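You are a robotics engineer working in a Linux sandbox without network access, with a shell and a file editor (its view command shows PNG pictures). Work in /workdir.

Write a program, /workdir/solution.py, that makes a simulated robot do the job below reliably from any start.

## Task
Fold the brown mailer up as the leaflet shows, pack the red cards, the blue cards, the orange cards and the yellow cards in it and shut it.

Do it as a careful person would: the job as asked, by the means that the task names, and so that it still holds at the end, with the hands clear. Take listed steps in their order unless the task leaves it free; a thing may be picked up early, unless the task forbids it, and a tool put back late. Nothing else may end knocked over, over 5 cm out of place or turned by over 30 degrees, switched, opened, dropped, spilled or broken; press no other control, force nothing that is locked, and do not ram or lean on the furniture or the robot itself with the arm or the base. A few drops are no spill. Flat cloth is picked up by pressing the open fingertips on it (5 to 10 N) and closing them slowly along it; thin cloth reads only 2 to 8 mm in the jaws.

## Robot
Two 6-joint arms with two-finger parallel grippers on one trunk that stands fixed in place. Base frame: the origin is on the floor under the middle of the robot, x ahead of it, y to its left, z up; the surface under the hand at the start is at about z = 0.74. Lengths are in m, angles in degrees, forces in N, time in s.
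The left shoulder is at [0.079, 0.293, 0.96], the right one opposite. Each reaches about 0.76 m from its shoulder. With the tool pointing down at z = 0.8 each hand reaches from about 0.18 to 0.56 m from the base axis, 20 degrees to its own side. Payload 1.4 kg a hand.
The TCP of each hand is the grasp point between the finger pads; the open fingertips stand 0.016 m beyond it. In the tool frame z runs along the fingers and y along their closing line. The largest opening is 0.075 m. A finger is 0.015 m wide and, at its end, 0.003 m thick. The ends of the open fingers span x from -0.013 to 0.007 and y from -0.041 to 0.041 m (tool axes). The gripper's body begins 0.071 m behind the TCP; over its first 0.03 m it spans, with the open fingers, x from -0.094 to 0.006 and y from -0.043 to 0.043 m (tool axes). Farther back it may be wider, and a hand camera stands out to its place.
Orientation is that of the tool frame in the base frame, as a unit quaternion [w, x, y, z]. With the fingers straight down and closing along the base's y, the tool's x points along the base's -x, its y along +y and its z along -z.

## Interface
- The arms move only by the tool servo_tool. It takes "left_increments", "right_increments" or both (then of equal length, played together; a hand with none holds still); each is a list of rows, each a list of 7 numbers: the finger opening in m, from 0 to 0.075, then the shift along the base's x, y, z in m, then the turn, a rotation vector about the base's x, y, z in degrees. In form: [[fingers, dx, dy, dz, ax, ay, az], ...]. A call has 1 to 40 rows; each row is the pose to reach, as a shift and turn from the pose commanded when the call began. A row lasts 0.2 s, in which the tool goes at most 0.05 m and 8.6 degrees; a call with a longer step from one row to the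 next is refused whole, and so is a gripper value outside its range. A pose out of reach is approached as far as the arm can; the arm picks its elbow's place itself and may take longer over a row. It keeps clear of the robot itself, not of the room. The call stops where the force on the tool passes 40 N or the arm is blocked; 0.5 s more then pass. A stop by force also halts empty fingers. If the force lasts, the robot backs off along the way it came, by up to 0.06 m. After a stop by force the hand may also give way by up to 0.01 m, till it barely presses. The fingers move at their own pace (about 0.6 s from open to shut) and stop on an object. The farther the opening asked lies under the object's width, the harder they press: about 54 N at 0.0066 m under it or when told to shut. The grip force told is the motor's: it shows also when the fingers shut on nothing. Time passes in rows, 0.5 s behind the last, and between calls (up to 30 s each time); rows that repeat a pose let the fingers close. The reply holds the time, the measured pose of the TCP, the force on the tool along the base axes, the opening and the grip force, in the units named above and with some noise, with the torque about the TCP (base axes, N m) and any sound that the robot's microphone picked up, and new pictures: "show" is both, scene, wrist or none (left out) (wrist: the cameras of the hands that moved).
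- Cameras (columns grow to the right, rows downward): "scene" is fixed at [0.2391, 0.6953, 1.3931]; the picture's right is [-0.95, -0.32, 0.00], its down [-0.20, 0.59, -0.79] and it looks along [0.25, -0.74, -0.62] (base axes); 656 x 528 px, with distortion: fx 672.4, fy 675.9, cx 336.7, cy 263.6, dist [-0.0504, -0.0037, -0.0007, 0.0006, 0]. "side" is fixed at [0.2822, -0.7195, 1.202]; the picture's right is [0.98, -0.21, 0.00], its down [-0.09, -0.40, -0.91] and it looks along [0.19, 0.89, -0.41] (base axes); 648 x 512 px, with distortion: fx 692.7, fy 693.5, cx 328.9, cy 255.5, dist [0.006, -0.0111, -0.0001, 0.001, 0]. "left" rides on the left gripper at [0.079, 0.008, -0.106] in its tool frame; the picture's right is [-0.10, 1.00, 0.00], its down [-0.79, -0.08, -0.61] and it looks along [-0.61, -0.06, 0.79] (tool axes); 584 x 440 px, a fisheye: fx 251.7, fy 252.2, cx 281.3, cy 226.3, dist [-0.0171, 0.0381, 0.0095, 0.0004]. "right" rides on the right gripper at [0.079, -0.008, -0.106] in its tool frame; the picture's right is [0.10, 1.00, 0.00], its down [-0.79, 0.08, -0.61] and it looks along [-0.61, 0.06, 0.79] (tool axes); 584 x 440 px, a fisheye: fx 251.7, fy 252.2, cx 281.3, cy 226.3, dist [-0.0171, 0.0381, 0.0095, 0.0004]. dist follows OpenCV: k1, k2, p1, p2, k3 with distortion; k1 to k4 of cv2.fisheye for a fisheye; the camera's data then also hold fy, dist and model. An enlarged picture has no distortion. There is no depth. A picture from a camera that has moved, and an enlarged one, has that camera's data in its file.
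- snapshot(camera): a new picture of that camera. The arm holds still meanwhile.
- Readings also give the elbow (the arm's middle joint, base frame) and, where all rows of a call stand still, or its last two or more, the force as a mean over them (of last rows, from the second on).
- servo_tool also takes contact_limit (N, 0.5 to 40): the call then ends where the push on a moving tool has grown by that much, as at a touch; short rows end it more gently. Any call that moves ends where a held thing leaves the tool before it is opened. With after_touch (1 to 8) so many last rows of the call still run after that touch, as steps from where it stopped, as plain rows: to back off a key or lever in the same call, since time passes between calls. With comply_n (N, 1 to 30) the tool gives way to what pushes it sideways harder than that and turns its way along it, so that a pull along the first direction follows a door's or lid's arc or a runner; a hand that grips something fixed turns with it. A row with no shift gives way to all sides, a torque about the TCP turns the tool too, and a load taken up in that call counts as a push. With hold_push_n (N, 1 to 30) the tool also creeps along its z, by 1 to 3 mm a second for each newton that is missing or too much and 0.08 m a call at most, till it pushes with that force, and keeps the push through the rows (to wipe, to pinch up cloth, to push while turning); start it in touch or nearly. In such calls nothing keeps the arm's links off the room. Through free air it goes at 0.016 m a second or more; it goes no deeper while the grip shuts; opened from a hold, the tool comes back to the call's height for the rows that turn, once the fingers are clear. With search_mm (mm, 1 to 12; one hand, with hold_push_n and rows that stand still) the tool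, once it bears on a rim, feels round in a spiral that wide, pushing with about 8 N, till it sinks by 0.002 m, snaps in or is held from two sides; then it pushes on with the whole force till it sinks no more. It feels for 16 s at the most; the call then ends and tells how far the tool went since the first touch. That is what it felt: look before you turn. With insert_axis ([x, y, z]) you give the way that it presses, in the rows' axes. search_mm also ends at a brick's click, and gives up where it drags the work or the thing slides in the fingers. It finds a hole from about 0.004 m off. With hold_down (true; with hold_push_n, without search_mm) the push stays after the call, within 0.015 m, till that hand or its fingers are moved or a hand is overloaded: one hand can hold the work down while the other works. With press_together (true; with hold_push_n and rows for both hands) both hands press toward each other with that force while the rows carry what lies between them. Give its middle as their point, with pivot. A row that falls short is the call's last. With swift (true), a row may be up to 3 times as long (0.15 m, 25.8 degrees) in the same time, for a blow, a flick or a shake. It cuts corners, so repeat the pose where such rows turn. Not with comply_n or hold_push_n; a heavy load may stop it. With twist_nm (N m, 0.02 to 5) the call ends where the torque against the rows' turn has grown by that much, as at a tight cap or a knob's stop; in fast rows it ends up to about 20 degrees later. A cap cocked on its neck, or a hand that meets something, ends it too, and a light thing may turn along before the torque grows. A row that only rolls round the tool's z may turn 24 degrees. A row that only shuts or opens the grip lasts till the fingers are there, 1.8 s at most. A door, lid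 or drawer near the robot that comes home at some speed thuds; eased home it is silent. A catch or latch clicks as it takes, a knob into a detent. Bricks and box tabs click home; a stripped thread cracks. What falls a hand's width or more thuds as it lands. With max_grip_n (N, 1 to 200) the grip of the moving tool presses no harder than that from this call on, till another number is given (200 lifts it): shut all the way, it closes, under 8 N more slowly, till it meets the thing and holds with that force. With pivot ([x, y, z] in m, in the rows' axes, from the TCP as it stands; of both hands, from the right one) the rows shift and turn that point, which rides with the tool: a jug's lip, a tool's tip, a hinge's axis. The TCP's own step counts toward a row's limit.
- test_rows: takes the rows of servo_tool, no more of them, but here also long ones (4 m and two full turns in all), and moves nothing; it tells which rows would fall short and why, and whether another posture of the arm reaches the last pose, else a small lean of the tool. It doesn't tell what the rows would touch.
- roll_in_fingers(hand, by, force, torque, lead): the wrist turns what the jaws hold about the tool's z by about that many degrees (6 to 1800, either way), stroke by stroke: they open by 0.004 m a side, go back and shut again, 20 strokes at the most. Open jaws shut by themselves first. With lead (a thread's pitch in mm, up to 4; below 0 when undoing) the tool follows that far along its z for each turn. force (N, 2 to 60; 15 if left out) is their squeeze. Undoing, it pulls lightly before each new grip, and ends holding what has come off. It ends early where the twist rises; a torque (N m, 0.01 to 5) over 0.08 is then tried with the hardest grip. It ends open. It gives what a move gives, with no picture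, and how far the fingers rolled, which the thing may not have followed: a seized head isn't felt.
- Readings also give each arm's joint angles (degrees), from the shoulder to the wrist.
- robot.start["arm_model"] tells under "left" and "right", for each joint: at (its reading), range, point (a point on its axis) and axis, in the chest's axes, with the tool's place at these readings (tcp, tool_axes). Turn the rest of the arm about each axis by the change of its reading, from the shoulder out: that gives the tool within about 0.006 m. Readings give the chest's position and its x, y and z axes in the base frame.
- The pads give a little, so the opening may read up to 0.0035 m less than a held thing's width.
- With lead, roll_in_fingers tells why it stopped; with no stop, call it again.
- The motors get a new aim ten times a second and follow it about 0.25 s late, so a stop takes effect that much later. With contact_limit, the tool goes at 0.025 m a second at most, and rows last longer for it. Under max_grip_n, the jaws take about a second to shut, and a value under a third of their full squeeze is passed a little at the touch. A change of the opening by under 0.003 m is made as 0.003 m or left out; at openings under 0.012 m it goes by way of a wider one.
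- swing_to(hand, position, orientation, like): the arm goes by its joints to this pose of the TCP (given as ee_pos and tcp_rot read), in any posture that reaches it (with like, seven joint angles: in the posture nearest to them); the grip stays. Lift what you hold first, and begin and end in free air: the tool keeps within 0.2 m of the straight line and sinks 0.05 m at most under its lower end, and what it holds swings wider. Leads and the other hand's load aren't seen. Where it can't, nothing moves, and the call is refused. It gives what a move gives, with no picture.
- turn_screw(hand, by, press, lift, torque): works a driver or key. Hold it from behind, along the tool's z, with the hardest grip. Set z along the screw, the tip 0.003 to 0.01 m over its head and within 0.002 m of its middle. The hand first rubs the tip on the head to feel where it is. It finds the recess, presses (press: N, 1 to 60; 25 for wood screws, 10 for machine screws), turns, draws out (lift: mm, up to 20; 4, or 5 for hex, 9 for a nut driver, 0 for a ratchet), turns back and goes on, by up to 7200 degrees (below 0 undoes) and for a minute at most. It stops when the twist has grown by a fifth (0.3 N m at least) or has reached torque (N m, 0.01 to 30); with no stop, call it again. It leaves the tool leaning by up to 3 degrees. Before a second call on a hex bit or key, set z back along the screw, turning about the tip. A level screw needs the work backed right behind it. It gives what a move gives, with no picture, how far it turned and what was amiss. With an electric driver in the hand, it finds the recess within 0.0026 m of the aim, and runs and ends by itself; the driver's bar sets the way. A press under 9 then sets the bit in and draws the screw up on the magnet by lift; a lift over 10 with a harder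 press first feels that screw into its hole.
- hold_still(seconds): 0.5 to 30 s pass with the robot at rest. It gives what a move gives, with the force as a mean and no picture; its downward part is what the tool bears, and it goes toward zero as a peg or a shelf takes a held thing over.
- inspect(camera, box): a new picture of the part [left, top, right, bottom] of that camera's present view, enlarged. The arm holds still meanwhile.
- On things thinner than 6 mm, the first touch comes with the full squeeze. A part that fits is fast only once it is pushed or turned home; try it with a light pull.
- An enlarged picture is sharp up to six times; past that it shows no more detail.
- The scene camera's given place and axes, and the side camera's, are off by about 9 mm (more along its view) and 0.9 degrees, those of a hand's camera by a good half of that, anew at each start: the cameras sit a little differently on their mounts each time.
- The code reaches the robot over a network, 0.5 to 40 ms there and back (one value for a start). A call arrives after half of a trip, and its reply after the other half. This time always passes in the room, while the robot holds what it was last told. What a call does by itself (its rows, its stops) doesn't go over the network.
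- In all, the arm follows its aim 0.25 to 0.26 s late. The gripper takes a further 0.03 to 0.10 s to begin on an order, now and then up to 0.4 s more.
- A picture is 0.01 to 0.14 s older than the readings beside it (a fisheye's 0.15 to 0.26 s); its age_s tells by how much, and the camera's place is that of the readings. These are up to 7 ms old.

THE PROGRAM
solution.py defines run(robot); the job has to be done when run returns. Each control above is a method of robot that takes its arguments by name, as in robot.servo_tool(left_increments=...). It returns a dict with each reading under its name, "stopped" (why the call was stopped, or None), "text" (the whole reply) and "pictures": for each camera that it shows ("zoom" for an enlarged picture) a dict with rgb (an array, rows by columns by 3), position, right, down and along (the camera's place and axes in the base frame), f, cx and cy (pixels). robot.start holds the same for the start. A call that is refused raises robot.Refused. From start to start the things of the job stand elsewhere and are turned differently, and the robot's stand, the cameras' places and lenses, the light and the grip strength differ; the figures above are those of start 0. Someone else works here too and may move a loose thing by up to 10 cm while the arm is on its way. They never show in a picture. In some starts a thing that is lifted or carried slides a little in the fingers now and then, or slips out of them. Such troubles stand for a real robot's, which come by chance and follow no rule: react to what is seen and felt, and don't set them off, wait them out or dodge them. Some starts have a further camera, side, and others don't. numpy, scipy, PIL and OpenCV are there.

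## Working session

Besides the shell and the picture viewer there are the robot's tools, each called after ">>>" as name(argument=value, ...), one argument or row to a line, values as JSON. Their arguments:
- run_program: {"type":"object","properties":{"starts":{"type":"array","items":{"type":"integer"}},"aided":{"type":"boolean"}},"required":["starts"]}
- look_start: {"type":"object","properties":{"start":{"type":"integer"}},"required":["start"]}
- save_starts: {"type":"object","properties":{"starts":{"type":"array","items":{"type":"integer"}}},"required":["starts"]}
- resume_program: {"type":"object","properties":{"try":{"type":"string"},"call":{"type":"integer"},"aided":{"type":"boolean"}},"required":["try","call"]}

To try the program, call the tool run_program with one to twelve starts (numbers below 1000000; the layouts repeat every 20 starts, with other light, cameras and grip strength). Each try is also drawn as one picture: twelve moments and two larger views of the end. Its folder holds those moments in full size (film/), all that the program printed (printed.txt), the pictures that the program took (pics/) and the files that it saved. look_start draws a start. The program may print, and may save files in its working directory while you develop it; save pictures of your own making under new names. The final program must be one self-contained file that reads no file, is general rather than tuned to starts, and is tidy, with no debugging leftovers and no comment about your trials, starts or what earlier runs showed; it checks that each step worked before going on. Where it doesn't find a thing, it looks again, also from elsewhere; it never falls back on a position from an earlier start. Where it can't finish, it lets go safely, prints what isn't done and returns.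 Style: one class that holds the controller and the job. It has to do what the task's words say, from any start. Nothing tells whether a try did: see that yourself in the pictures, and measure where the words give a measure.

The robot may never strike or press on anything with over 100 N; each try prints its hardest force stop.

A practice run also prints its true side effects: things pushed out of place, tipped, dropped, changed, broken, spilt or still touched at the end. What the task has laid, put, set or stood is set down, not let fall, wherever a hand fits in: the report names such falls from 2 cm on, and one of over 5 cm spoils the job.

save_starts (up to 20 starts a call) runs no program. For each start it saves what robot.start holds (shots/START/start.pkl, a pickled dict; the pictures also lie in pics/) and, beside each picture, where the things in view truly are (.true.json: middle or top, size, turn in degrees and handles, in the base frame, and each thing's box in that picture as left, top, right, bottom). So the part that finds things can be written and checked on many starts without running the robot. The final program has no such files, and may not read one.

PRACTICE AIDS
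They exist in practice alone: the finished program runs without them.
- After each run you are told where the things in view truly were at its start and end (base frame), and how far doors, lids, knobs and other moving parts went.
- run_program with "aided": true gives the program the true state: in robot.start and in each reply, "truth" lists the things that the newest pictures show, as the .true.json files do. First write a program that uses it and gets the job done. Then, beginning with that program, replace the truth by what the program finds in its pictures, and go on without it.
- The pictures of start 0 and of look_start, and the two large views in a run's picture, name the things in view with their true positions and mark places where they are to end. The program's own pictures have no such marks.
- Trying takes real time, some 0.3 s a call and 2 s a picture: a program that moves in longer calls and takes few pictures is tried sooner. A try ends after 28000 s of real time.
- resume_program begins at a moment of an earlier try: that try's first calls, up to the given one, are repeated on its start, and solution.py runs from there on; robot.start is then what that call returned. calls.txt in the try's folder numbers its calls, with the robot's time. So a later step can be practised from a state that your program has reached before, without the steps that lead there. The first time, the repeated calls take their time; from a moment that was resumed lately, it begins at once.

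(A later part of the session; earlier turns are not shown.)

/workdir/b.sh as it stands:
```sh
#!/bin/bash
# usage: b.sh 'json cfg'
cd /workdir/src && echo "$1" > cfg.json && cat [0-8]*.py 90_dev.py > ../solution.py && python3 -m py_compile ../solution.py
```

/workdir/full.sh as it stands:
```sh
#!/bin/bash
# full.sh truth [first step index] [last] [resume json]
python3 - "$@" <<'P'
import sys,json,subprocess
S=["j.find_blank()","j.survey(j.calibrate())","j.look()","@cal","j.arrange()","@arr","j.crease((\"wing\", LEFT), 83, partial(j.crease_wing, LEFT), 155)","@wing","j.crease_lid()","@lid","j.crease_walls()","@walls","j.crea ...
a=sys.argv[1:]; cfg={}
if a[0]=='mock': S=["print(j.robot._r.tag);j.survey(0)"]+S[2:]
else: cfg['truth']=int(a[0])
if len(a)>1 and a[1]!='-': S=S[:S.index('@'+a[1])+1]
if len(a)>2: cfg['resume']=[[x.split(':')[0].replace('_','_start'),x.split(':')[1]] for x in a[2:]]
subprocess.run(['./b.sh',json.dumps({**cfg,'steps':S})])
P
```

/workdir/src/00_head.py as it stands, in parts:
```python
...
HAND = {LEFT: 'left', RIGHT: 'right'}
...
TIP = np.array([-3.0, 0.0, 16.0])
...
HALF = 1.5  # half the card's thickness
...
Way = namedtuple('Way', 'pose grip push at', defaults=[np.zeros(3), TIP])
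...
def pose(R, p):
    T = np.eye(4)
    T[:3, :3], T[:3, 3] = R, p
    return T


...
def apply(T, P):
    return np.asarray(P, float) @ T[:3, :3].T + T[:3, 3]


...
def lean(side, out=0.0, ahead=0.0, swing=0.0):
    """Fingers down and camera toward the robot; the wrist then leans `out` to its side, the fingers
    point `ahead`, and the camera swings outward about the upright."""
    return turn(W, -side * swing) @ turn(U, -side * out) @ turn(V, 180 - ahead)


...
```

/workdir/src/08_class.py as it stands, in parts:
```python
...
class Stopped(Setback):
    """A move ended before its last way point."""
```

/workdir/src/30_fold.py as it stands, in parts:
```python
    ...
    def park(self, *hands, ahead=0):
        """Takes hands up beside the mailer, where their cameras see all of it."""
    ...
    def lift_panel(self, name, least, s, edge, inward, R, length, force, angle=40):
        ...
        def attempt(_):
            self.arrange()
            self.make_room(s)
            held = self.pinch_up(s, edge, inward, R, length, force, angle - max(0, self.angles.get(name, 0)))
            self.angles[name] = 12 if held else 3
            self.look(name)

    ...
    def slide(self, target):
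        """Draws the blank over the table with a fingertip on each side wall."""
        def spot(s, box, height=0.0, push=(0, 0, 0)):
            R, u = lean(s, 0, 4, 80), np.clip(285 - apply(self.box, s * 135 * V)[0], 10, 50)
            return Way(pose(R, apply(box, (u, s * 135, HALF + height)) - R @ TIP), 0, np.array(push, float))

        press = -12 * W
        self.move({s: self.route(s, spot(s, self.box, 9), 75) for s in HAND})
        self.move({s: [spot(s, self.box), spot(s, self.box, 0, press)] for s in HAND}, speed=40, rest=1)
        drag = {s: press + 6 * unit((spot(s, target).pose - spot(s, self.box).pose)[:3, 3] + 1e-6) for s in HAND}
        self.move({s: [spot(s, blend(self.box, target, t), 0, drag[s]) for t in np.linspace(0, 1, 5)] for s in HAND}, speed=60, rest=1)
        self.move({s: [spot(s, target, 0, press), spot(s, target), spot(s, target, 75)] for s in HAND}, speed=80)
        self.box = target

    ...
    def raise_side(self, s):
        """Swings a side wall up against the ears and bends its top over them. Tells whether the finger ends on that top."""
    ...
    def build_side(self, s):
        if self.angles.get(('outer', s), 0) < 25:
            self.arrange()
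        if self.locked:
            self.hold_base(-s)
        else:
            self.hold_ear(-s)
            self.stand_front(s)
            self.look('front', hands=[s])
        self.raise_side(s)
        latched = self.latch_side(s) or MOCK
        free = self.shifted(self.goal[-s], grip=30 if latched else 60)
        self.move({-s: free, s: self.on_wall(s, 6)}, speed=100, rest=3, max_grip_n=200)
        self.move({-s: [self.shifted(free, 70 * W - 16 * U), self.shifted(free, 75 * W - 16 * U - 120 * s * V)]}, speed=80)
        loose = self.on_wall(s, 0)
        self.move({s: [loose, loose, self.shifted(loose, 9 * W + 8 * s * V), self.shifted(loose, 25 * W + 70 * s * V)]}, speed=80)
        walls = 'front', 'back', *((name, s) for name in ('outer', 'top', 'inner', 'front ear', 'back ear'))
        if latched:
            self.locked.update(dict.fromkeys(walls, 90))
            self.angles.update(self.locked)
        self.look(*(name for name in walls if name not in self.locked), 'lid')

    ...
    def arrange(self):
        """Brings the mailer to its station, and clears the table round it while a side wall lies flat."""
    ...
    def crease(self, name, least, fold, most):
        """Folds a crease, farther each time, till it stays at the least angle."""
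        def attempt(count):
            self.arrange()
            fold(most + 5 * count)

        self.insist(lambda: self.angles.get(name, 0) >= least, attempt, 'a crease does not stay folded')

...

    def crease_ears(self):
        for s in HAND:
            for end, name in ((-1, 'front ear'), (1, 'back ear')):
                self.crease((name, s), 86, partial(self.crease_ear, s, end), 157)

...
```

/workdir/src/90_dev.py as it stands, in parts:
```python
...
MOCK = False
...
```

```bash
cd /workdir && cat src/05_vision.py src/90_dev.py; cat tmp/mockall.sh; ls tmp/*.py | tr '\n' ' '
```

```text
def rim(outline, step=5):
    """Points along an outline, and the outward direction at each."""
    points, normals = [], []
    for a, b in zip(outline, np.roll(outline, -1, 0)):
        count = max(1, round(np.linalg.norm(b - a) / step))
        normal = unit([b[1] - a[1], a[0] - b[0]])
        points += [a + (b - a) * (i + 0.5) / count for i in range(count)]
        normals += [-normal if inside(outline, ((a + b) / 2 + normal)[None])[0] else normal] * count
    return np.c_[points, np.zeros(len(points))], np.c_[normals, np.zeros(len(points))]


RIM, RIM_OUT = map(np.concatenate, zip(*(rim(p.outline) for p in PANELS.values())))
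RIM_PANEL = np.concatenate([[i] * len(rim(p.outline)[0]) for i, p in enumerate(PANELS.values())])


def frames(box, angles):
    poses = panel_poses(angles)
    return box @ np.array([poses[name] for name in PANELS])


def carried(poses, P):
    return np.einsum('nij,nj->ni', poses[:, :3, :3], P) + poses[:, :3, 3]


def first_hit(poses, eye, P, own):
    """How far behind each point the ray from the eye meets a panel other than the point's own."""
    behind = np.full(len(P), np.inf)
    for i, (T, panel) in enumerate(zip(poses, PANELS.values())):
        e, Q = apply(inv(T), eye), apply(inv(T), P)
        t = e[2] / (e[2] - Q[:, 2] + 1e-9)
        hit = e + t[:, None] * (Q - e)
        near = np.flatnonzero((own != i) & (t > 0) & (hit[:, :2] > panel.outline.min(0)).all(1) & (hit[:, :2] < panel.outline.max(0)).all(1))
        near = near[inside(panel.outline, hit[near])]
        behind[near] = np.minimum(behind[near], (t[near] - 1) * np.linalg.norm(Q[near] - e, axis=1))
    return behind


def visible_rim(poses, eye, panels):
    """Of these panels' faces toward the eye, the rim points that show: their numbers and flat coordinates."""
    index = np.flatnonzero(np.isin(RIM_PANEL, panels))
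    own = RIM_PANEL[index]
    T = poses[own]
    facing = ((eye - carried(T, RIM[index])) * T[:, :3, 2]).sum(1) / np.linalg.norm(eye - carried(T, RIM[index]), axis=1)
    flat = RIM[index] + HALF * np.sign(facing)[:, None] * W
    shows = (np.abs(facing) > 0.15) & (first_hit(poses, eye, carried(T, flat - 3.5 * RIM_OUT[index]), own) > 0)
    for beyond in (1, 3):
        shows &= first_hit(poses, eye, carried(T, RIM[index] + beyond * RIM_OUT[index]), own) > 2.5
    return index[shows], flat[shows]


def project(picture, P):
    """The pixels of points in the camera's frame."""
    fisheye = picture.get('model') == 'fisheye'
    radius = np.hypot(P[..., 0], P[..., 1]) + 1e-9
    angle = np.minimum(np.arctan2(radius, P[..., 2]), 1.4 if fisheye else 0.85)
    t = angle if fisheye else np.tan(angle)
    t = t * np.polyval([*list(picture.get('dist', []))[:4 if fisheye else 2][::-1], 1], t * t)
    focal = picture['f'], picture.get('fy', picture['f'])
    return P[..., :2] * (t / radius)[..., None] * focal + (picture['cx'], picture['cy'])


def sample(image, pixels):
    return cv2.remap(image, np.float32(pixels), None, cv2.INTER_LINEAR).astype(np.float32)


def camera_pose(picture):
    axes = Rotation.from_matrix(np.c_[picture['right'], picture['down'], picture['along']])
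    return pose(axes.as_matrix(), 1000 * np.array(picture['position']))


def materials(rgb):
    """A picture's masks of card, table and paper and of the packs' colours, and its shade and hue."""
    r, g, b = cv2.GaussianBlur(rgb.astype(np.float32), (0, 0), 0.7).transpose(2, 0, 1)
    red, yellow = (r - g) / (r + g + 8), (g - b) / (g + b + 8)
    green = (red < 0.015) & (np.abs(yellow - 0.11) < 0.04) & (g > 50)
    red -= np.clip(np.median(np.append(red[green], -0.04)) + 0.04, -0.03, 0.035)
    orange = (red > np.where(r > 140, 0.16, 0.24)) & (yellow > 0.85 * red) & (yellow > 0.26)
    masks = dict(card=(red > 0.02) & (red < 0.24) & (yellow > 0.09) & (yellow < 0.22 + 0.9 * red) & (r > 25) & ~orange,
                 table=(red < 0.005) & (yellow > 0.02) & (yellow - red > 0.1) & (g > 25),
                 paper=(np.abs(red - 0.02) < 0.05) & (np.abs(yellow - 0.03) < 0.06) & (g > 130),
                 red=(red > 0.2) & (yellow < 0.65 * red), orange=orange,
                 yellow=(red > 0) & (red < 0.16) & (yellow > 0.22 + 0.9 * red),
                 blue=(red < -0.05) & (yellow < -0.04))
    return {'shade': np.dstack([np.log(r + 12), 1.5 * red]), **{name: np.uint8(mask) for name, mask in masks.items()}}


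def pixels(view, P):
    return project(view.picture, apply(inv(view.eye), P))


def from_above(view, material, height):
    """A material's mask on the map's grid, at a height over the table."""
    return sample(view.maps[material], pixels(view, GRID + height * W))


def edge_evidence(view, poses, reach, panels=range(len(PANELS))):
    """Searches the picture across each visible rim point for the end of a plain card face. Gives the
    points' numbers and flat coordinates, their pixels and normals, and the evidence in half pixels."""
    index, flat = visible_rim(poses, view.eye[:3, 3], panels)
    T, out = poses[RIM_PANEL[index]], RIM_OUT[index]
    at, along, beyond = (pixels(view, carried(T, flat + d)) for d in (0, np.cross(out, W), out))
    normal = (along - at)[:, ::-1] * (1, -1)
    normal *= (np.sign((normal * (beyond - at)).sum(1)) / (np.linalg.norm(normal, axis=1) + 1e-9))[:, None]
    lines = at[:, None] + np.arange(-reach - 7, reach + 1.1, 0.5)[:, None] * normal[:, None]
    if not len(at):
        return index, flat, at, normal, np.zeros((0, 4 * reach + 1))
    shade, card, table = (sample(view.maps[name], lines) for name in ('shade', 'card', 'table'))
    step = np.linalg.norm(shade[:, 4:] - shade[:, :-4], axis=2)
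    rough = np.max([step[:, i:i - 12] for i in range(7)], 0)
    evidence = np.tanh(np.maximum(0, step[:, 12:] - 1.2 * rough - 0.02) / 0.2)
    return index, flat, at, normal, (evidence - 0.3) * card[:, 8:-8] - 0.5 * table[:, 8:-8]


def support(views, box, angles, panels=range(len(PANELS)), reach=1):
    """For each rim point that the views should show, how well they do."""
    poses = frames(box, angles)
    return np.concatenate([edge_evidence(view, poses, reach, panels)[4].max(1) for view in views])


def agreement(views, box, angles):
    """The share of the mailer's edges that the views show, less much for each that has bare table in its place."""
    evidence = support(views, box, angles)
    return ((evidence > 0.2).sum() - 6 * (evidence < -0.4).sum()) / max(1, len(evidence))


def nudged(T, x):
    return T @ pose(rot(np.radians(x[3:])), x[:3])


def refine(views, box, angles, play, loose, reaches):
    """Fits the mailer's place, the crease angles in `loose` and the cameras' poses to the pictures' edges.
    `play` and `loose` tell how far each may be off; gives all three anew."""
    spread = np.r_[play, list(loose.values()), np.ravel([np.repeat(view.play, 3) for view in views])]
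    first = 3 + len(loose)

    def state(x):
        x = x * spread
        return (nudged(box, np.r_[x[:2], 0, 0, 0, x[2]]), {**angles, **{n: angles.get(n, 0) + d for n, d in zip(loose, x[3:])}},
                [view._replace(eye=nudged(view.eye, d)) for view, d in zip(views, x[first:].reshape(-1, 6))])

    def offsets(x, matches):
        *mailer, seen = state(x)
        poses = frames(*mailer)
        return np.concatenate([((pixels(view, carried(poses[own], flat)) - target) * normal).sum(1)
                               for view, (own, flat, target, normal) in zip(seen, matches)])

    x = np.zeros(len(spread))
    for reach in reaches:
        *mailer, seen = state(x)
        matches = []
        for view in seen:
            index, flat, at, normal, evidence = edge_evidence(view, frames(*mailer), reach)
            shifts = np.linspace(-reach, reach, evidence.shape[1])
            peak = shifts[(evidence - 0.3 * np.abs(shifts) / reach).argmax(1)]
            weights = np.maximum(0, evidence) ** 2 * (np.abs(shifts - peak[:, None]) <= 1.5)
            good = weights.max(1) > 0.01
            target = at[good] + normal[good] * (weights[good] @ shifts / weights[good].sum(1))[:, None]
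            matches.append((RIM_PANEL[index[good]], flat[good], target, normal[good]))
        error = offsets(x, matches)
        J = np.array([offsets(x + d, matches) - error for d in 1e-4 * np.eye(len(x))]).T / 1e-4
        step, scale = np.zeros(len(x)), max(0.7, reach / 4)
        for _ in range(6):
            weights = 0.4 / scale ** 2 / (1 + ((error + J @ step) / scale) ** 2) ** 1.5
            step = -np.linalg.solve(J.T @ (J * weights[:, None]) + np.eye(len(x)), J.T @ (weights * error) + x)
        x += step
    return state(x)


def footprint(outlines):
    """A mask on the map's grid of what the hulls of these sets of points cover."""
    mask = np.zeros(GRID.shape[:2], np.uint8)
    for outline in outlines:
        cells = (np.asarray(outline)[:, 1::-1] - GRID[0, 0, 1::-1]) / CELL
        cv2.fillConvexPoly(mask, cv2.convexHull(np.int32(np.round(16 * cells))), 1, shift=4)
    return mask


def panel_corners(box, angles):
    return [apply(T, np.c_[p.outline, np.zeros(len(p.outline))]) for T, p in zip(frames(box, angles), PANELS.values())]


def grown(mask, by):
    """The mask grown by so many mm, or shrunk where that is below zero."""
    if by < 0:
        return ~grown(mask == 0, -by)
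    return cv2.distanceTransform(np.uint8(mask == 0), cv2.DIST_L2, 5) <= by / CELL


def find_shape(views, box, angles, turns, within):
    """The mailer's rough place near the given one, from its shape against the table."""
    row, column = np.int32(np.round((box[:2, 3] - GRID[0, 0, :2]) / CELL))
    n = int(within / CELL)
    seen = [np.pad(from_above(view, 'card', 2) - from_above(view, 'table', 2), n) for view in views]
    best = -np.inf, None
    for angle in turns:
        turned, scores = nudged(box, [0, 0, 0, 0, 0, angle]), 0
        for view, image in zip(views, seen):
            eye = view.eye[:3, 3]
            shape = footprint([eye + (P - eye) * (eye[2] - TABLE - 2) / np.maximum(eye[2] - P[:, 2:], 30) for P in panel_corners(turned, angles)])
            template = 0.4 * shape + 0.6 * (shape > grown(shape, -28)) - (grown(shape, 28) > shape)
            scores = scores + cv2.matchTemplate(image, np.float32(template), cv2.TM_CCORR)
        if scores.max() > best[0]:
            shift = CELL * (np.array(np.unravel_index(scores.argmax(), scores.shape)) - n)
            best = scores.max(), pose(np.eye(3), [*shift, 0]) @ turned
    return best[1]


def family(name):
    """The numbers of a panel and of all that hang on it."""
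    return [list(PANELS).index(name)] + [i for child, p in PANELS.items() if p.parent == name for i in family(child)]


def scan_crease(views, box, angles, name, lowest, highest):
    """The angle of a crease at which the pictures show its panels' edges best."""
    tried = np.arange(lowest, highest + 1, 2.5)
    scores = [support(views, box, {**angles, name: a}, family(name), 2).sum() for a in tried]
    return tried[np.argmax(scores - 0.03 * np.abs(tried - angles.get(name, 0)))]


def pack_corners(T):
    return apply(T, PACK * [(x, y, z) for z in (1, -1) for x, y in ((1, 1), (1, -1), (-1, -1), (-1, 1))])


def covered(packs, margin=0):
    return grown(footprint(map(pack_corners, packs)), margin)


def pack_pixels(views, colour, T):
    """Of the pixels that a pack at that pose covers: how many have its colour, its label's, and a wrong one."""
    counts = np.zeros(3)
    for view in views:
        hull = cv2.convexHull(np.float32(pixels(view, pack_corners(T))))[:, 0]
        low = np.maximum(np.int32(hull.min(0)) - 2, 0)
        window = np.s_[low[1]:max(0, int(hull[:, 1].max()) + 3), low[0]:max(0, int(hull[:, 0].max()) + 3)]
        part = {name: image[window] for name, image in view.maps.items()}
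        wrong = 0.3 * part['card'] + sum(part[name] for name in ('table', *COLOURS) if name != colour)
        if wrong.size:
            mask = cv2.fillConvexPoly(np.zeros(wrong.shape, np.uint8), np.int32(16 * (hull - low)), 255, cv2.LINE_AA, 4) / 255
            counts += [(mask * image).sum() for image in (part[colour], part['paper'], wrong)]
    return counts


def find_pack(views, colour, where):
    """The pose of the pack of that colour that lies flat within a mask of the map, or None."""
    tint, label = (sum(from_above(view, name, 18) for view in views) for name in (colour, 'paper'))
    tint, label = cv2.GaussianBlur(tint, (0, 0), 4), cv2.GaussianBlur(label, (0, 0), 2.5)
    likely = where * (tint + np.minimum(tint, label))
    spot = GRID[np.unravel_index(likely.argmax(), likely.shape)] + PACK[2] * W

    def at(x):
        return pose(turn(W, 2 * x[2]), spot + [x[0], x[1], 0])

    fits = [minimize(lambda x: pack_pixels(views, colour, at(x)) @ (-1, -0.7, 1), start, method='Nelder-Mead',
                     options=dict(initial_simplex=start + np.r_[np.zeros((1, 3)), 7 * np.eye(3)], xatol=0.2, fatol=2))
            for start in np.outer([0, 30, 60], W)]
    T = at(min(fits, key=lambda fit: fit.fun).x)
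    tint, label, wrong = pack_pixels(views, colour, T)
    return T if tint > max(100, 1.2 * wrong, 0.4 * label) else None


def on_map(image, P):
    cells = np.clip(np.round((P[..., :2] - GRID[0, 0, :2]) / CELL).astype(int), 0, np.array(image.shape) - 1)
    return image[cells[..., 0], cells[..., 1]]



import pickle, json, time, os
np.set_printoptions(precision=1, suppress=True, linewidth=170)
MOCK = False
import builtins
def print(*a, file=None, tell=False):
    if MOCK or tell: builtins.print(*a, file=file)
    if not MOCK:
        with open('log.txt', 'a') as f: builtins.print(*a, file=f)
CFG = json.load(open('/workdir/src/cfg.json'))
NAMES = {'front wall': 'front', 'back wall': 'back', 'lid': 'lid', 'tuck flap': 'flap', 'lid flap': 'flap', 'flap': 'flap'}
for _s in HAND:
    for _a, _b in (('back ear', 'back ear'), ('front ear', 'front ear'), ('outer wall', 'outer'), ('wall top', 'top'), ('inner wall', 'inner'), ('lid wing', 'wing')):
        NAMES[HAND[_s] + ' ' + _a] = (_b, _s)
def short(n): return n if isinstance(n, str) else ''.join(w[0] for w in n[0].split()) + 'LR'[n[1] < 0]
class Proxy:
    def __init__(s, robot): s._r = robot; s.n = 0; s.start = robot.start; s.Refused = robot.Refused
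    def __getattr__(s, name):
        f = getattr(s._r, name)
        def g(**kw):
            s.n += 1; r = f(**kw)
            odd = [l for l in r['text'].split('\n') if name == 'servo_tool' and not l.startswith(('t:', 'left_', 'right_', 'chest', 'left joints allow', 'right joints allow', 'stops so far'))]
            if odd: print('NOTE', s.n, [o[:230] for o in odd])
            if name == 'hold_still' and hasattr(s, 'job'): s.job.reading = r
            return r
        return g
class Dev(MailerPacker):
    def dev_hook(self, *a): pass
    def trace(self, panel, a, f, off):
        true = ''
        if CFG.get('truth', 1) and not MOCK and len(self.traced) % 3 == 2 and CFG.get('trace'): self.peek(None, at=apply(panel_poses(self.angles)[panel], PANELS[panel].point), cams=('scene',)); true = '=%.0f' % self.fresh.get(panel, -99) + (',%.0f,%.0f' % tuple(self.fresh.get((k, panel[1]), -99) for k in ('top', 'inner')) if panel[0] == 'outer' else '')
        self.traced.append('%.0f%s/%.1f(%.0f,%.0f)' % (a, true, f, *off[:2]))
    def bend(self, s, panel, *a, **k):
        self.traced = []; r = super().bend(s, panel, *a, **k)
        if not MOCK: print('  B', short(panel), ' '.join(self.traced))
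        return r
    def load(self, s): return np.full(3, 1e-9) * 0 + [0, 0, 1e-9] if MOCK else super().load(s)
    def log(self, tag, data):
        if not MOCK: pickle.dump(data, open('log_%03d_%s.pkl' % (self.robot.n, tag), 'wb'))
    def set_gauge(self):
        if MOCK or not CFG.get('truth', 1): return
        self.peek(None); self.gauge = self.box @ inv(self.true_box); D = inv(self.true_box) @ self.box
        print('gauge', D[:3, 3], '%.1f' % np.degrees(rotvec(D[:3, :3])[2]), 'near', self.near[:2, 3])
    def calibrate(self):
        if MOCK: self.tour(); return []
        return super().calibrate()
    def survey(self, views):
        if MOCK:
            self.__dict__.update(pickle.load(open('/workdir/tmp/maps/%d.pkl' % self.robot._r.tag, 'rb'))); self.choose_stations(); self.ground[GRID[..., 0] < 175] = 125; return
        super().survey(views); self.set_gauge()
        self.log('map', {k: getattr(self, k) for k in ('table', 'ground', 'near', 'far', 'packs', 'box')})
    def find_packs(self, *a):
        if MOCK: return True
        old = dict(self.packs); r = super().find_packs(*a)
        for c in old:
            if np.linalg.norm((old[c] - self.packs[c])[:2, 3]) > 10: print('WARN moved', c, old[c][:2, 3].round(), self.packs[c][:2, 3].round(), '#%d' % self.robot.n)
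        return r
    def view(self, s):
        return View(None, None, None, None) if MOCK else super().view(s)
    def holds_pack(self, s): return MOCK or super().holds_pack(s)
    def look(self, *creases, hands=HAND):
        if MOCK: return self.park(*hands)
        super().look(*creases, hands=hands)
        if not CFG.get('truth', 1):
            return print('#%d look %.2f' % (self.robot.n, self.share), self.box[:2, 3], '%.1f' % np.degrees(rotvec(self.box[:3, :3])[2]), ' '.join('%s %.0f' % (short(k), self.angles[k]) for k in creases), '{%s}' % ' '.join(map(short, creases)))
        box, angles, packs = self.box, dict(self.angles), dict(self.packs); self.peek(None)
        for k in angles:
            if k not in self.fresh: self.true_angles[k] = angles[k]
        D = inv(self.gauge @ self.true_box) @ box; T = self.true_angles
        print('#%d look %.2f at' % (self.robot.n, self.share), box[:2, 3].round(), '%.0f' % np.degrees(rotvec(box[:3, :3])[2]), 'err', D[:2, 3], '%.1f' % np.degrees(rotvec(D[:3, :3])[2]),
              ' '.join('%s %.0f' % (short(k), T.get(k, 0)) + '(%+.0f)' % (angles[k] - T.get(k, 0)) * (k in self.fresh) for k in angles if k in creases or abs(angles[k] - T.get(k, 0)) > 5.5), '{%s}' % ' '.join(map(short, creases)))
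        self.log('truth', (self.gauge @ self.true_box, dict(T), set(self.fresh), {c: self.seen.get(c + ' cards') for c in COLOURS}, self.gauge))
        if CFG.get('truth', 1) == 2: self.box = self.gauge @ self.true_box; self.angles = {k: T.get(k, 0) for k in angles}
    def note(self, *a): print(*[np.round(x, 1) if isinstance(x, (float, np.ndarray)) else x for x in a])
    def zoom(self, cam, half=190, at=(30, 0, 45)):
        p = self.first['pictures'][cam]
        C = pose(np.stack([p['right'], p['down'], p['along']], 1), 1000 * np.array(p['position']))
        P = apply(inv(C) @ self.box, at); u = P[:2] / P[2] * p['f'] + [p['cx'], p['cy']]; r = half * p['f'] / P[2]; h, w = p['rgb'].shape[:2]
        out = self.robot.inspect(camera=cam, box=[int(max(0, u[0] - r)), int(max(0, u[1] - r * .8)), int(min(w, u[0] + r)), int(min(h, u[1] + r * .8))])
        if not MOCK: cv2.imwrite('z%d.jpg' % self.robot.n, out['pictures']['zoom']['rgb'][..., ::-1])
        return out
    def peek(self, tag, half=230, at=(50, 0, 45), cams=('scene', 'side')):
        if MOCK or not CFG.get('truth', 1): return
        A, seen = {}, {}
        for cam in cams:
            if cam not in self.first['pictures']: continue
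            for t in self.zoom(cam, half, at).get('truth') or []:
                seen[t['name']] = t
                if 'now' in t: A[NAMES.get(t['name'][13:], t['name'])] = t['now']
        self.fresh = A; self.true_angles = {**getattr(self, 'true_angles', {}), **A}; self.seen = {**getattr(self, 'seen', {}), **seen}
        m = seen.get('brown mailer'); where = ''
        if m:
            self.true_box = self.box_of(seen); D = inv(self.box) @ self.gauge @ self.true_box
            where = 'off %s %.1f tilt %s' % (D[:2, 3], np.degrees(rotvec(D[:3, :3])[2]), m['tilt'])
        old = getattr(self, 'told', {}); self.told = dict(self.true_angles)
        if tag: print('#%d t%.0f %s:' % (self.robot.n, self.reading['t'], tag), ' '.join('%s %.0f' % (short(k), v) for k, v in sorted(A.items(), key=lambda kv: short(kv[0])) if abs(v - old.get(k, 0)) > 2), where)
    def tell(self, tag, s):
        if MOCK or not CFG.get('truth', 1): return
        D = inv(self.box) @ self.gauge @ self.true_box
        print('   #%d %s:' % (self.robot.n, tag), ' '.join('%s %.0f' % (short(k), self.fresh[k]) for k in ('front', 'back', *((n, s) for n in ('front ear', 'back ear', 'outer', 'top', 'inner'))) if k in self.fresh), D[:2, 3].round(), '%.0f' % np.degrees(rotvec(D[:3, :3])[2]), 'tilt', self.seen['brown mailer']['tilt'])
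    def tips(self, s, point=(0, 0, 8), r=95):
        p = self.first['pictures'][HAND[s]]; u = project(p, apply(inv(self.mount[s]), point))
        out = self.robot.inspect(camera=HAND[s], box=[int(u[0] - r), int(u[1] - r * .6), int(u[0] + r), int(u[1] + r * .6)])
        cv2.imwrite('z%d.jpg' % self.robot.n, out['pictures']['zoom']['rgb'][..., ::-1]); return self.robot.n
    def wrench(self, s, point):
        q = self.joints(s); T, P, A = self.chain(s, q)
        torque = (self.solve(s, self.aim[s], q)[0] - self.drive[s][1] - q) / SERVO_GIVE
        J = np.c_[np.cross(A, apply(T, point) - P) / 1000, A]; w = np.linalg.lstsq(J, torque, rcond=1e-3)[0]
        true = self.stand @ self.chain(s, q + self.slack(s, q) - DRIVE_GIVE * torque)[0]
        return self.box[:3, :3].T @ w[:3], self.box[:3, :3].T @ w[3:], inv(self.box) @ true, np.degrees(q)
    def box_of(self, seen):
        m = seen['brown mailer']; P, Q = [[0, 0]], [m['centre'][:2]]
        for n, t in seen.items():
            k = NAMES.get(n[13:])
            if k and 'pivot' in t:
                pn = PANELS[k]; T = panel_poses(self.true_angles)[pn.parent]
                if pn.parent == 'base' or (pn.parent in ('back', ) and abs(self.true_angles.get('back', 0)) < 1 and k == 'lid') or k[0] == 'top': P.append(apply(T, pn.point)[:2]); Q.append(t['pivot'][:2])
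        P, Q = np.array(P, float), 1000 * np.array(Q); yaw = np.radians(m['yaw'] + 90)
        if len(P) > 2:
            p, q = P - P.mean(0), Q - Q.mean(0); y2 = np.arctan2((p[:, 0] * q[:, 1] - p[:, 1] * q[:, 0]).sum(), (p * q).sum()); yaw += np.clip(y2 - yaw, -0.009, 0.009)
        R = rot(yaw * W); return pose(R, [*(Q.mean(0) - R[:2, :2] @ P.mean(0)), 741.5])
    def checkpoint(self, name):
        if MOCK: return
        pickle.dump(({k: ({s: tuple(w) for s, w in v.items()} if k == 'goal' else v) for k, v in self.__dict__.items() if k not in ('robot', 'dev_hook')}, self.robot.n), open('ck_%s.pkl' % name, 'wb'))
        print('== checkpoint', name, 'call', self.robot.n)
def run(robot):
    robot = Proxy(robot)
    if CFG.get('resume'):
        ck, (d, robot.n) = min(((c, pickle.load(open('/workdir/runs/%s/ck_%s.pkl' % (r, c), 'rb'))) for r, c in CFG['resume']), key=lambda x: abs(x[1][0]['reading']['t'] - robot.start['t']))
        CFG['steps'] = CFG['steps'][CFG['steps'].index('@' + ck) + 1:]
        job = Dev.__new__(Dev); job.__dict__.update(d); job.robot = robot; job.reading = robot.start; job.goal = {s: Way(*w) for s, w in job.goal.items()}
        for k in ('locked', 'packed'): job.__dict__.setdefault(k, {})
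    else:
        job = Dev(robot); job.first = robot.start; job.true_angles = {}
        job.gauge = np.eye(4)
        if MOCK: job.box = job.box_of({t['name']: t for t in robot.start['truth']})
        job.log('start', robot.start)
    env = dict(globals(), j=job); robot.job = job
    for i, step in enumerate(CFG['steps']):
        if step.startswith('@'): job.checkpoint(step[1:])
        else:
            try: exec(open('/workdir/src/' + step[1:]).read() if step[0] == '<' else step, env)
            except Setback as e: print('SETBACK', robot.n, step, e, tell=True); break
            except Exception:
                import traceback; print('CRASH', robot.n, step, traceback.format_exc()[-600:], tell=True); break
    print('END call %d t %.0f' % (robot.n, job.reading['t']), tell=True)
cd /workdir; export OMP_NUM_THREADS=1
python3 dev/mock2.py ${1:-0,1,2,3,4,5,6,7,8,9} -v > tmp/a.txt 2>&1 & python3 dev/mock2.py ${2:-10,11,12,13,14,15,16,17,18,19} -v > tmp/b.txt 2>&1; wait
python3 - <<'P'
import re,collections
T=open('/workdir/tmp/a.txt').read()+open('/workdir/tmp/b.txt').read(); G=collections.defaultdict(dict); story=[]
for l in T.split('\n'):
    if l.startswith('!!'):
        m=re.match(r"!! (\d+) call \d+ (\[.*?\]) (\{.*)",l); w=[x for x in eval(m[2]) if not x.startswith(('insist','attempt','<','crease:','bend'))]
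        for k,v in eval(m[3]).items():
            key=(' '.join(w[-2:]),k,str(v[1][1:])[:44] if 'card' not in k else ''); G[key][m[1]]=min(v[0],G[key].get(m[1],99))
    elif re.match(r'\d+$',l): story.append('\n'+l+':')
    elif l.startswith(('shift','drag')): story.append(l[0]+l.split()[1][0])
    elif l.startswith(('SETBACK','CRASH','left','Trace','  File')) or 'Error' in l: story.append('<'+l[:150]+'>')
print(' '.join(story).replace('\n','| '))
for k,v in sorted(G.items()):
    if 'park' not in k[0] or 'ik' not in k[1]: print(*k,' '.join('%s:%d'%x for x in v.items()) if len(v)<7 else '%d layouts, min %d'%(len(v),min(v.values())))
P
tmp/bench.py tmp/bl.py tmp/busy.py tmp/c1.py tmp/c10.py tmp/c11.py tmp/c2.py tmp/c3.py tmp/c4.py tmp/c5.py tmp/c6.py tmp/c7.py tmp/c8.py tmp/c9.py tmp/ed.py tmp/env.py tmp/f1.py tmp/f2.py tmp/fl.py tmp/fp.py tmp/geo.py tmp/k1.py tmp/k2.py tmp/lay.py tmp/ld.py tmp/lf.py tmp/lf2.py tmp/li.py tmp/mont.py tmp/off.py tmp/ov.py tmp/pk.py tmp/pm.py tmp/rect.py tmp/sc.py tmp/sh.py tmp/sing.py tmp/sm.py tmp/v1.py tmp/v2.py tmp/v3.py tmp/v4.py tmp/v5.py tmp/v6.py tmp/v7.py tmp/w1.py tmp/w2.py tmp/w3.py tmp/w4.py tmp/w5.py tmp/w6.py tmp/w7.py tmp/w8.py tmp/w9.py 
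```

```bash
cd /workdir && python3 - <<'P'
import sys; sys.path.insert(0,'tmp'); from ed import *
sub('F',"""        if self.angles.get(('outer', s), 0) < 25:
            self.arrange()
        if self.locked:""","""        self.arrange()
        if self.angles.get(('outer', s), 0) < 20:
            self.crease_ears([s], 76)
        if self.locked:""")
sub('F',"""        self.raise_side(s)
        latched""","""        if not self.raise_side(s):
            raise Stopped('a side wall did not come up')
        latched""")
sub('F',"""    def crease_ears(self):
        for s in HAND:""","""    def crease_ears(self, sides=HAND, least=86):
        for s in sides:""")
sub('F',"self.crease((name, s), 86, partial","self.crease((name, s), least, partial")
sub('F',"""            R, u = lean(s, 0, 4, 80), np.clip(285 - apply(self.box, s * 135 * V)[0], 10, 50)
            return Way(pose(R, apply(box, (u, s * 135, HALF + height)) - R @ TIP), 0, np.array(push, float))
""","""            R, u, v = lean(s, 0, 4, 80), np.clip(285 - apply(self.box, s * 135 * V)[0], 10, 50), 135
            if self.angles.get(('outer', s), 0) > 20:
                R, u, v = box[:3, :3] @ lean(s, 0, 28, 84), -14, 34
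            return Way(pose(R, apply(box, (u, s * v, HALF + height)) - R @ TIP), 0, np.array(push, float))
""")
sub('F','"""Draws the blank over the table with a fingertip on each side wall."""','"""Draws the blank over the table with a fingertip on each side wall, or on the base where that is raised."""')
P
cat dev/mock2.py; cat tmp/busy.py | head -40; nproc; free -g
```

```text
"""usage: mock2.py start[,start..] [-v] ; dry-runs solution.py (dev build) without physics"""
import sys,io,contextlib,os,pickle,json
G={'__name__':'sol'}; exec(compile(open('/workdir/solution.py').read(),'solution.py','exec'),G); globals().update({k:v for k,v in G.items() if k!='__name__'})
G['DRIVE_GIVE'][:]=0; G['MOCK']=True
SP=np.array([(0,.09,0,-.118,.018),(0,.04,0,-.125,.007),(0,-.044,0,-.105,.028),(0,-.044,0,-.135,.028),(0,-.003,.038,-.085,.01),(0,-.003,-.038,-.085,.01),(0,-.078,.035,-.088,.01),(0,-.078,-.035,-.088,.01),(0,-.088,0,-.066,.01),(0,-.002,.02,-.06,.009),(0,-.002,-.02,-.06,.009),(0,-.003,0,.008,.007),(0,-.01,0,-.02,.013),(0,-.03,0,-.05,.02),(0,-.085,0,-.11,.013),
 (1,0,0,-.03,.028),(2,.04,0,-.07,.028),(2,.07,0,-.07,.03),(2,.04,0,-.03,.028),(2,0,0,0,.036),(3,0,0,-.06,.03),(3,0,0,-.12,.03),(3,0,0,-.18,.03)])*[1,1000,1000,1000,1000]
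def frame(z,x):
    z=unit(z); x=np.asarray(x,float); x=unit(x-z*(x@z)); return np.stack([x,np.cross(z,x),z],1)
def spheres(k,s,q,g=0):
    T,P,Ax=k.chain(s,q)
    if s<0: Ax=Ax*np.array([1,1,1,1,-1,-1])[:,None]
    F=[T,pose(frame(-Ax[5],-Ax[4]),P[5]),pose(frame(np.cross(Ax[4],Ax[3]),Ax[4]),P[3]),pose(frame(P[3]-P[2],Ax[3]),P[3])]
    return np.array([apply(F[int(p[0])],p[1:4]+np.array([0,(np.sign(p[2]) if i in (9,10) else 0)*g/2,0])) for i,p in enumerate(SP)])
def d_body(c):
    dx=c[:,0]-157; dz=np.maximum(790-c[:,2],c[:,2]-852); d=np.hypot(np.maximum(dx,0),np.maximum(dz,0))+np.minimum(np.maximum(dx,dz),0)-SP[:,4]; return d.min(),int(d.argmin())
def d_arms(a,b):
    d=np.linalg.norm(a[:,None]-b,axis=-1)-SP[:,4,None]-SP[:,4]; return d.min(),tuple(map(int,np.unravel_index(d.argmin(),d.shape)))
def d_table(c):
    d=c[:,2]-SP[:,4]-740; d[11:13]=1000; return d.min(),int(d.argmin())
import functools
@functools.lru_cache(200)
def hand_points(g):
    """points with radii, tool frame"""
    F=finger_points(g).reshape(4,-1,7,3)[:,::3].reshape(-1,3)
    B=np.array([(x,y,z) for x in np.linspace(-94,6,9) for y in np.linspace(-41,41,8) for z in (-64,-74,-84) if abs(y)>40 or x in(-94,6) or z==-64])
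    R=np.array([(x,k*(g/2+23),-60) for x in np.linspace(-92,3,8) for k in (1,-1)])
    P=np.vstack([F,B,R]); P=np.c_[P,np.zeros(len(P))]
    return np.vstack([P,SP[[0,2,3,14],1:],[(x,0,-124,6) for x in range(0,90,10)],[(-44,0,z,30) for z in (-160,-185)]])
def poly_dist(outline,Q):
    a=outline; d=np.roll(outline,-1,0)-a; t=np.clip(((Q[:,None,:2]-a)*d).sum(-1)/((d*d).sum(-1)+1e-9),0,1)
    e=np.linalg.norm(Q[:,None,:2]-a-t[...,None]*d,axis=-1).min(1); e[inside(outline,Q)]=0
    return np.hypot(e,Q[:,2])-1.5
def clearance(T,g,angles,skip=(),tipfree=0):
    H=hand_points(round(g)); H=H[H[:,2]<16-tipfree+.01]; P=apply(T,H[:,:3]); best=(99,None)
    for n,X in panel_poses(angles).items():
        if n is None or n in skip or abs(X[2,2]-1)<1e-3 and abs(X[2,3])<1: continue
        Q=apply(inv(X),P); near=np.abs(Q[:,2])-H[:,3]<best[0]
        if not near.any(): continue
        d=poly_dist(PANELS[n].outline,Q[near])-H[near,3]; i=d.argmin()
        if d[i]<best[0]: best=(d[i],(n,tuple(H[near][i,:3].round().astype(int).tolist())))
    return best
def d_panels(job,T,g): return clearance(inv(job.box)@T,g,job.angles)
def things(n):
    P=GRID[pickle.load(open('/workdir/tmp/maps/%d.pkl'%n,'rb'))['table']]; x=447+50*round((P[:,0].min()-120+4)/50); y=-290+50*round((P[:,1].max()-377)/50)
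    return np.array([(x+a,y+b,6,794) for a,b in((-50,50),(50,50),(0,0),(-50,-50),(50,-50))]+[(x+a,y+b,20,770) for a,b in((-187,-42),(-259,-43),(-125,2),(-191,32),(-263,30))])
def d_things(C,T,g,c):
    H=hand_points(round(g)); P=np.vstack([apply(T,H[:,:3]),c]); r=np.r_[H[:,3],SP[:,4]]
    a=np.linalg.norm(P[:,None,:2]-C[:,:2],axis=-1)-C[:,2]; b=P[:,2,None]-C[:,3]; d=np.hypot(np.maximum(a,0),np.maximum(b,0))+np.minimum(np.maximum(a,b),0)-r[:,None]
    i,k=np.unravel_index(d.argmin(),d.shape); return d.min(),('peg' if k<5 else 'roll',tuple(H[i,:3].round().astype(int).tolist()) if i<len(H) else int(i-len(H)))
class Mock:
    class Refused(Exception): pass
    def __init__(m,start,tag=''):
        m.start=start; m.k=MailerPacker(m); m.q={s:m.k.joints(s) for s in HAND}; m.T={s:m.k.read_pose(s) for s in HAND}; m.g={s:start[HAND[s]+'_grip_width'] for s in HAND}; m.t=0; m.n=0; m.tag=tag; m.bad=[]; m.held={}; m.C=things(tag)
    def reply(m):
        r=dict(stopped=None,text='t: 0',t=round(m.t,1),pictures=dict(m.start['pictures'],zoom=m.start['pictures']['scene']),truth=[])
        for s,h in HAND.items():
            T=m.T[s] if s not in m.held else m.held[s]; q=Rotation.from_matrix(T[:3,:3]).as_quat(); r[h+'_ee_pos']=(T[:3,3]/1000).tolist(); r[h+'_tcp_rot']=[q[3],*q[:3]]; r[h+'_wrist_force']=[0,0,0]; r[h+'_grip_width']=.066 if abs(m.g[s]-.02)<1e-6 else m.g[s]; r[h+'_finger_force']=0
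            r[h+'_joint angles']=list(np.insert(np.degrees(m.q[s]),2,0))
        return r
    def servo_tool(m,**kw):
        m.n+=1; R={s:kw[h+'_increments'] for s,h in HAND.items() if h+'_increments' in kw}; T0=dict(m.T); worst={}
        def note(k,v,x):
            if k not in worst or v<worst[k][0]: worst[k]=(round(float(v)),x)
        f=sys._getframe()
        while f and f.f_code.co_name!='move': f=f.f_back
        job,speed=(f.f_locals['self'],f.f_locals['speed']) if f else (None,0)
        pushing={s:any(np.abs(w.push).max()>0 for w in f.f_locals['paths'][s]) for s in R} if f else {}
        for s in R:
            m.held.pop(s,None)
            if f and np.abs(job.goal[s].push).max()>0: m.held[s]=job.goal[s].pose
        N=len(next(iter(R.values())))
        for i in range(N):
            m.t+=0.2
            for s,rows in R.items():
                r=rows[i]; m.g[s]=r[0]; m.T[s]=pose(rot(np.radians(r[4:]))@T0[s][:3,:3],T0[s][:3,3]+1000*np.array(r[1:4])); m.q[s],ok=m.k.solve(s,m.T[s],m.q[s]); lim=m.k.arm[s]['range']; mg=np.degrees(np.minimum(m.q[s]-lim[:,0],lim[:,1]-m.q[s]))
                mg[2]-=13
                if not ok or mg.min()<5: note('ik '+HAND[s],mg.min() if ok else -99,('%d/%d'%(i,N),'j%d'%(mg.argmin()+1)))
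            c={s:spheres(m.k,s,m.q[s],1000*m.g[s]) for s in HAND}
            for s in R:
                for n,f in (('body',d_body),('table',d_table)):
                    d,j=f(c[s])
                    if d<(28 if n=='body' else -999 if pushing.get(s) else 5): note(n+' '+HAND[s],d,('%d/%d'%(i,N),j))
            for s in R:
                if s<0 and m.T[s][1,3]<m.C[0,1]+190:
                    d,j=d_things(m.C,m.T[s],1000*m.g[s],c[s])
                    if d<14: note('THINGS'+'*'*int(pushing[s]),d,('%d/%d'%(i,N),j))
                if speed>=100 and not pushing[s]:
                    d,j=d_panels(job,m.T[s],1000*m.g[s])
                    if d<4: note('card '+HAND[s],d,('%d/%d'%(i,N),j))
            d,j=d_arms(c[1],c[-1])
            for s,Th in m.held.items():
                if s not in R:
                    d2,j2=d_arms(spheres(m.k,s,m.k.solve(s,Th,m.q[s])[0],1000*m.g[s]),c[-s])
                    if d2<d: d,j=d2,j2+('held',)
            if d<22: note('arms',d,('%d/%d'%(i,N),j))
        m.t+=0.5
        if worst:
            f=sys._getframe(); where=[]
            while f:
                if f.f_code.co_filename=='solution.py' and f.f_code.co_name not in('g','play','move','run'): where.append('%s:%d'%(f.f_code.co_name,f.f_lineno))
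                f=f.f_back
            m.bad.append(worst); print('!!',m.tag,'call',m.n,where[::-1],worst,file=sys.stderr)
        return m.reply()
    def other(m,**kw): m.n+=1; return m.reply()
    snapshot=inspect=hold_still=test_rows=other
def load(n):
    import glob
    st=pickle.load(open('/workdir/shots/%d/start.pkl'%n,'rb')); T={}
    for f in glob.glob('/workdir/shots/%d/pics/*.true.json'%n):
        d=json.load(open(f))
        for t in (d if isinstance(d,list) else d.get('things',d)): T[t['name']]=t
    st['truth']=list(T.values()); return st
if __name__=='__main__':
    os.chdir('/workdir/tmp'); G['CFG'].pop('resume',None); G['CFG'].pop('cal',None); G['CFG']['steps']=G['CFG'].get('before',[])+G['CFG']['steps']
    for n in (range(20) if sys.argv[1]=='all' else map(int,sys.argv[1].split(','))):
        m=Mock(load(n),n)
        with contextlib.redirect_stdout(io.StringIO()) as o: G['run'](m)
        if '-v' in sys.argv: print(o.getvalue())
    print('dry run done: %d calls %.0f s'%(m.n,m.t))
import sys; sys.argv=['x']; sys.path.insert(0,'/workdir/dev')
import mock2; from mock2 import *
S=4; H={}
def stamp(key,P,r):
    M=H.setdefault(key,np.full((200,220),200.0,np.float32))
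    for (x,y,z),rr in zip(P,r):
        if z-rr-740>120: continue
        n=int(rr/S); i,j=int((800-x)/S),int((440-y)/S)
        for a in range(-n,n+1):
            for b in range(-n,n+1):
                d2=(a*a+b*b)*S*S
                if d2<=rr*rr and 0<=i+a<200 and 0<=j+b<220: M[i+a,j+b]=min(M[i+a,j+b],z-np.sqrt(rr*rr-d2)-740)
old=MailerPacker.command; key=['']; last={}
def command(self,s,way,q):
    out=old(self,s,way,q)
    if s not in last or np.abs(last[s]-way.pose)[:3,3].max()>4 or np.abs(last[s]-way.pose)[:3,:3].max()>0.04:
        last[s]=way.pose; Hp=hand_points(round(way.grip)); stamp(key[0],apply(way.pose,Hp[:,:3]),Hp[:,3])
    return out
MailerPacker.command=command
G['key']=key; os.chdir('/workdir/tmp')
G['CFG'].clear(); G['CFG']['steps']=['j.box=pose(np.eye(3),[275,0,741.5])','key[0]="flap"','j.crease_flap(LEFT)','key[0]="wings"','j.crease_wing(RIGHT)','j.crease_wing(LEFT)','key[0]="walls"','j.crease_walls(0)','j.angles.update({("front ear",s):-26 for s in HAND})','key[0]="ears"','j.crease_ears()','key[0]="sides"','j.build_side(RIGHT,1)','j.build_side(LEFT,0)']
m=Mock(load(5),5)
with contextlib.redirect_stdout(io.StringIO()) as o: G['run'](m)
tiles=[]; H['all']=np.min(list(H.values()),0)
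for k,M in H.items():
    M=cv2.erode(M,np.ones((3,3))); im=np.full(M.shape+(3,),255,np.uint8); im[M<65]=(200,255,255); im[M<44]=(0,200,255); im[M<26]=(0,0,255)
    im=cv2.resize(im,None,fx=2.5,fy=2.5,interpolation=0); f=2.5/S
    for x0 in (275,395):
        for n,p in PANELS.items():
            if x0==275 or n=='base' or n[0] in('outer','inner','top'): cv2.polylines(im,[np.int32([((440-v)*f,(800-x0-u)*f) for u,v in p.outline])],True,(90,90,90),1)
    for x in range(200,800,100): cv2.line(im,(0,int((800-x)*f)),(550,int((800-x)*f)),(255,180,100),1); cv2.putText(im,str(x),(0,int((800-x)*f)),0,0.4,(0,0,0))
    for y in range(-400,401,100): cv2.line(im,(int((440-y)*f),0),(int((440-y)*f),500),(255,180,100),1)
    cv2.putText(im,k,(5,20),0,0.7,(0,0,0),2); tiles.append(im[40:430] if 0 else im[:430])
cv2.imwrite('/workdir/tmp/m1.png',np.vstack([np.hstack(tiles[i:i+3]) for i in (0,3)]))
2
               total        used        free      shared  buff/cache   available
Mem:               3           0           3           0           0           3
Swap:              0           0           0
```

```bash
cd /workdir && grep -n "did not come up\|def crease_ears\|box\[:3, :3\] @ lean(s, 0, 28, 84)" src/30_fold.py; cat tmp/lay.py | head -40; ./full.sh mock && time (OMP_NUM_THREADS=1 python3 dev/mock2.py 9,12 -v 2>/dev/null | grep -v "^opening\|^pinch\|^wing grip\|^ear grip\|^\[\|^settle" | cut -c1-150)
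```

```text
157:                R, u, v = box[:3, :3] @ lean(s, 0, 28, 84), -14, 34
358:            raise Stopped('a side wall did not come up')
526:    def crease_ears(self, sides=HAND, least=86):
exec(open('/workdir/dev/base.py').read()); exec(open('/workdir/dev/model.py').read())
import json,glob
img=np.full((4*330,5*330,3),255,np.uint8)
for s in range(20):
    T={}
    for f in glob.glob('/workdir/shots/%d/pics/*.true.json'%s):
        d=json.load(open(f))
        for t in (d if isinstance(d,list) else d.get('things',d)):
            if 'size' in t and 'centre' in t: T[(t['name'],tuple(t['centre']))]=t
    o=np.array([s%5*330+165,s//5*330+320]); px=lambda P:np.int32(o+np.stack([-np.asarray(P)[...,1],-(np.asarray(P)[...,0]-0.08)],-1)*400)
    cv2.line(img,tuple(map(int,px([0.157,0.38]))),tuple(map(int,px([0.157,-0.38]))),(0,0,0),2)
    for (n,_),t in T.items():
        if n=='brown mailer':
            M=pose(rot([0,0,np.radians(t['yaw']+90)]),t['centre'])
            for p in PANELS.values(): cv2.polylines(img,[px(app(M,np.c_[p['poly'],np.zeros(len(p['poly']))]))],True,(30,80,140),1)
            cv2.putText(img,'%d (%.2f,%.2f) %d'%(s,t['centre'][0],t['centre'][1],t['yaw']+90),(int(o[0]-150),int(o[1]-300)),0,0.5,(0,0,0),1)
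        else:
            M=pose(rot([0,0,np.radians(t['yaw'])]),t['centre']); a,b=np.array(t['size'][:2])/2
            col={'red':(0,0,255),'blu':(255,0,0),'ora':(0,140,255),'yel':(0,210,210)}.get(n[:3],(150,150,150))
            cv2.fillPoly(img,[px(app(M,[[a,b,0],[a,-b,0],[-a,-b,0],[-a,b,0]]))],col)
cv2.imwrite('/workdir/tmp/lay.png',img)
9
shift yellow [ 471. -219.] [ 512. -216.] 0.0
pick yellow -1 22 [0. 0.]
shift orange [440. 196.] [512. 192.] 0.0
pick orange 1 22 [0. 0.]
shift blue [ 399. -230.] [ 552. -280.] 15.0
pick blue -1 22 [0. 0.]
drag red [623. 177.] [573.6 152.9] (0, 25, 0)
shift orange [512. 192.] [584. 232.] -30.0
pick orange 1 22 [0. 0.]
drag red [573.6 152.9] [423.2 190.4] (0, 25, 0)
inside
inside
inside
inside
inside
inside
inside
inside
SETBACK 461 j.pack_all() the red cards are not in the mailer
END call 461 t 744

12
drag red [701. 286.] [637.1 237.9] (0, 42, 0)
drag red [637.1 237.9] [625.4 210.2] (20, 52, 0)
shift red [625.4 210.2] [432. 280.] 30.0
pick red 1 37 [0. 0.]
inside
inside
inside
inside
inside
inside
inside
inside
SETBACK 424 j.pack_all() the red cards are not in the mailer
END call 424 t 683

dry run done: 424 calls 683 s
real	0m23.707s
user	0m23.525s
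sys	0m0.088s
```

```bash
cd /workdir && python3 - <<'P'
import sys; sys.path.insert(0,'tmp'); from ed import *
sub('D',"""        if MOCK: return True
        old = dict(self.packs)""","""        if MOCK:
            self.packs.update({c: T for c, T in getattr(self, 'mock_packs', {}).items() if c not in self.packs and c not in self.packed}); return True
        old = dict(self.packs)""")
sub('D',"        if MOCK: return self.park(*hands)\n","        if MOCK:\n            self.mock_packs = {**getattr(self, 'mock_packs', {}), **self.packs}; return self.park(*hands)\n")
P
./full.sh mock && time (bash tmp/mockall.sh | grep -v "set_crease.* card\|arms ((7, 8")
```

```text
| 0: dy so sy sb sr | 1: sb so sr | 2: sb dr | 3: sr sb | 4: sy sr do dy | 5: sb sr | 6: sb so so sr | 7: so dy sy sr sb | 8: sb dr so sr | 9: sy so sb dr so dr | 10: sy so sr sb | 11: sr dy | 12: dr dr sr dy | 13: sb sr sy | 14: db dy | 15: sb sr so dy | 16: sy sb do so so so so so so so dr sr | 17: db so dy | 18: do <left crowding ['red']> <left crowding ['red']> <left crowding ['red']> <left crowding ['red']> sr sr sr do do dy | 19: sr sb do
arrange:1483 slide:1140 body right (4,) 1:25
build_side:1335 raise_side:1284 THINGS (('peg', (-19, -41, -64)),) 10:9 15:9
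build_sides:1511 build_side:1339 card left  20 layouts, min -1
build_sides:1511 build_side:1339 card right  20 layouts, min -1
crease_ears:1507 crease_ear:1224 ik left ('j3',) 0:5 6:5 7:5 8:5 13:5 19:5
crease_ears:1507 crease_ear:1224 ik right ('j3',) 2:5 3:5 16:5 18:5
crease_front_wall:1126 fold_over:1087 ik right ('j3',) 2:4 3:4 16:4 18:4
crease_walls:1499 crease_back_wall:1208 card left  20 layouts, min 0
lift_panel:1113 pinch_up:1029 body right (9,) 9 layouts, min 22
pack:971 pick:844 ik left ('j3',) 19:4
pack:971 pick:844 ik right ('j4',) 4:3
raise_side:1285 settle:580 THINGS (('peg', 5),) 10:12 15:13
shift_pack:890 pick:852 ik right ('j3',) 10:1
shift_pack:894 drag_pack:919 THINGS* (('peg', (6, -41, -64)),) 4:5
swing_up:1535 raise_lid:1367 card left  20 layouts, min -1
swing_up:1535 raise_lid:1367 card right  10 layouts, min 4
swing_up:1535 raise_lid:1368 ik left ('j3',) 10:5 11:5 12:5 17:5
swing_up:1535 raise_lid:1372 ik left ('j3',) 10:2 11:2 12:2 15:2 17:2
real	2m51.885s
user	5m19.324s
sys	0m0.419s
```

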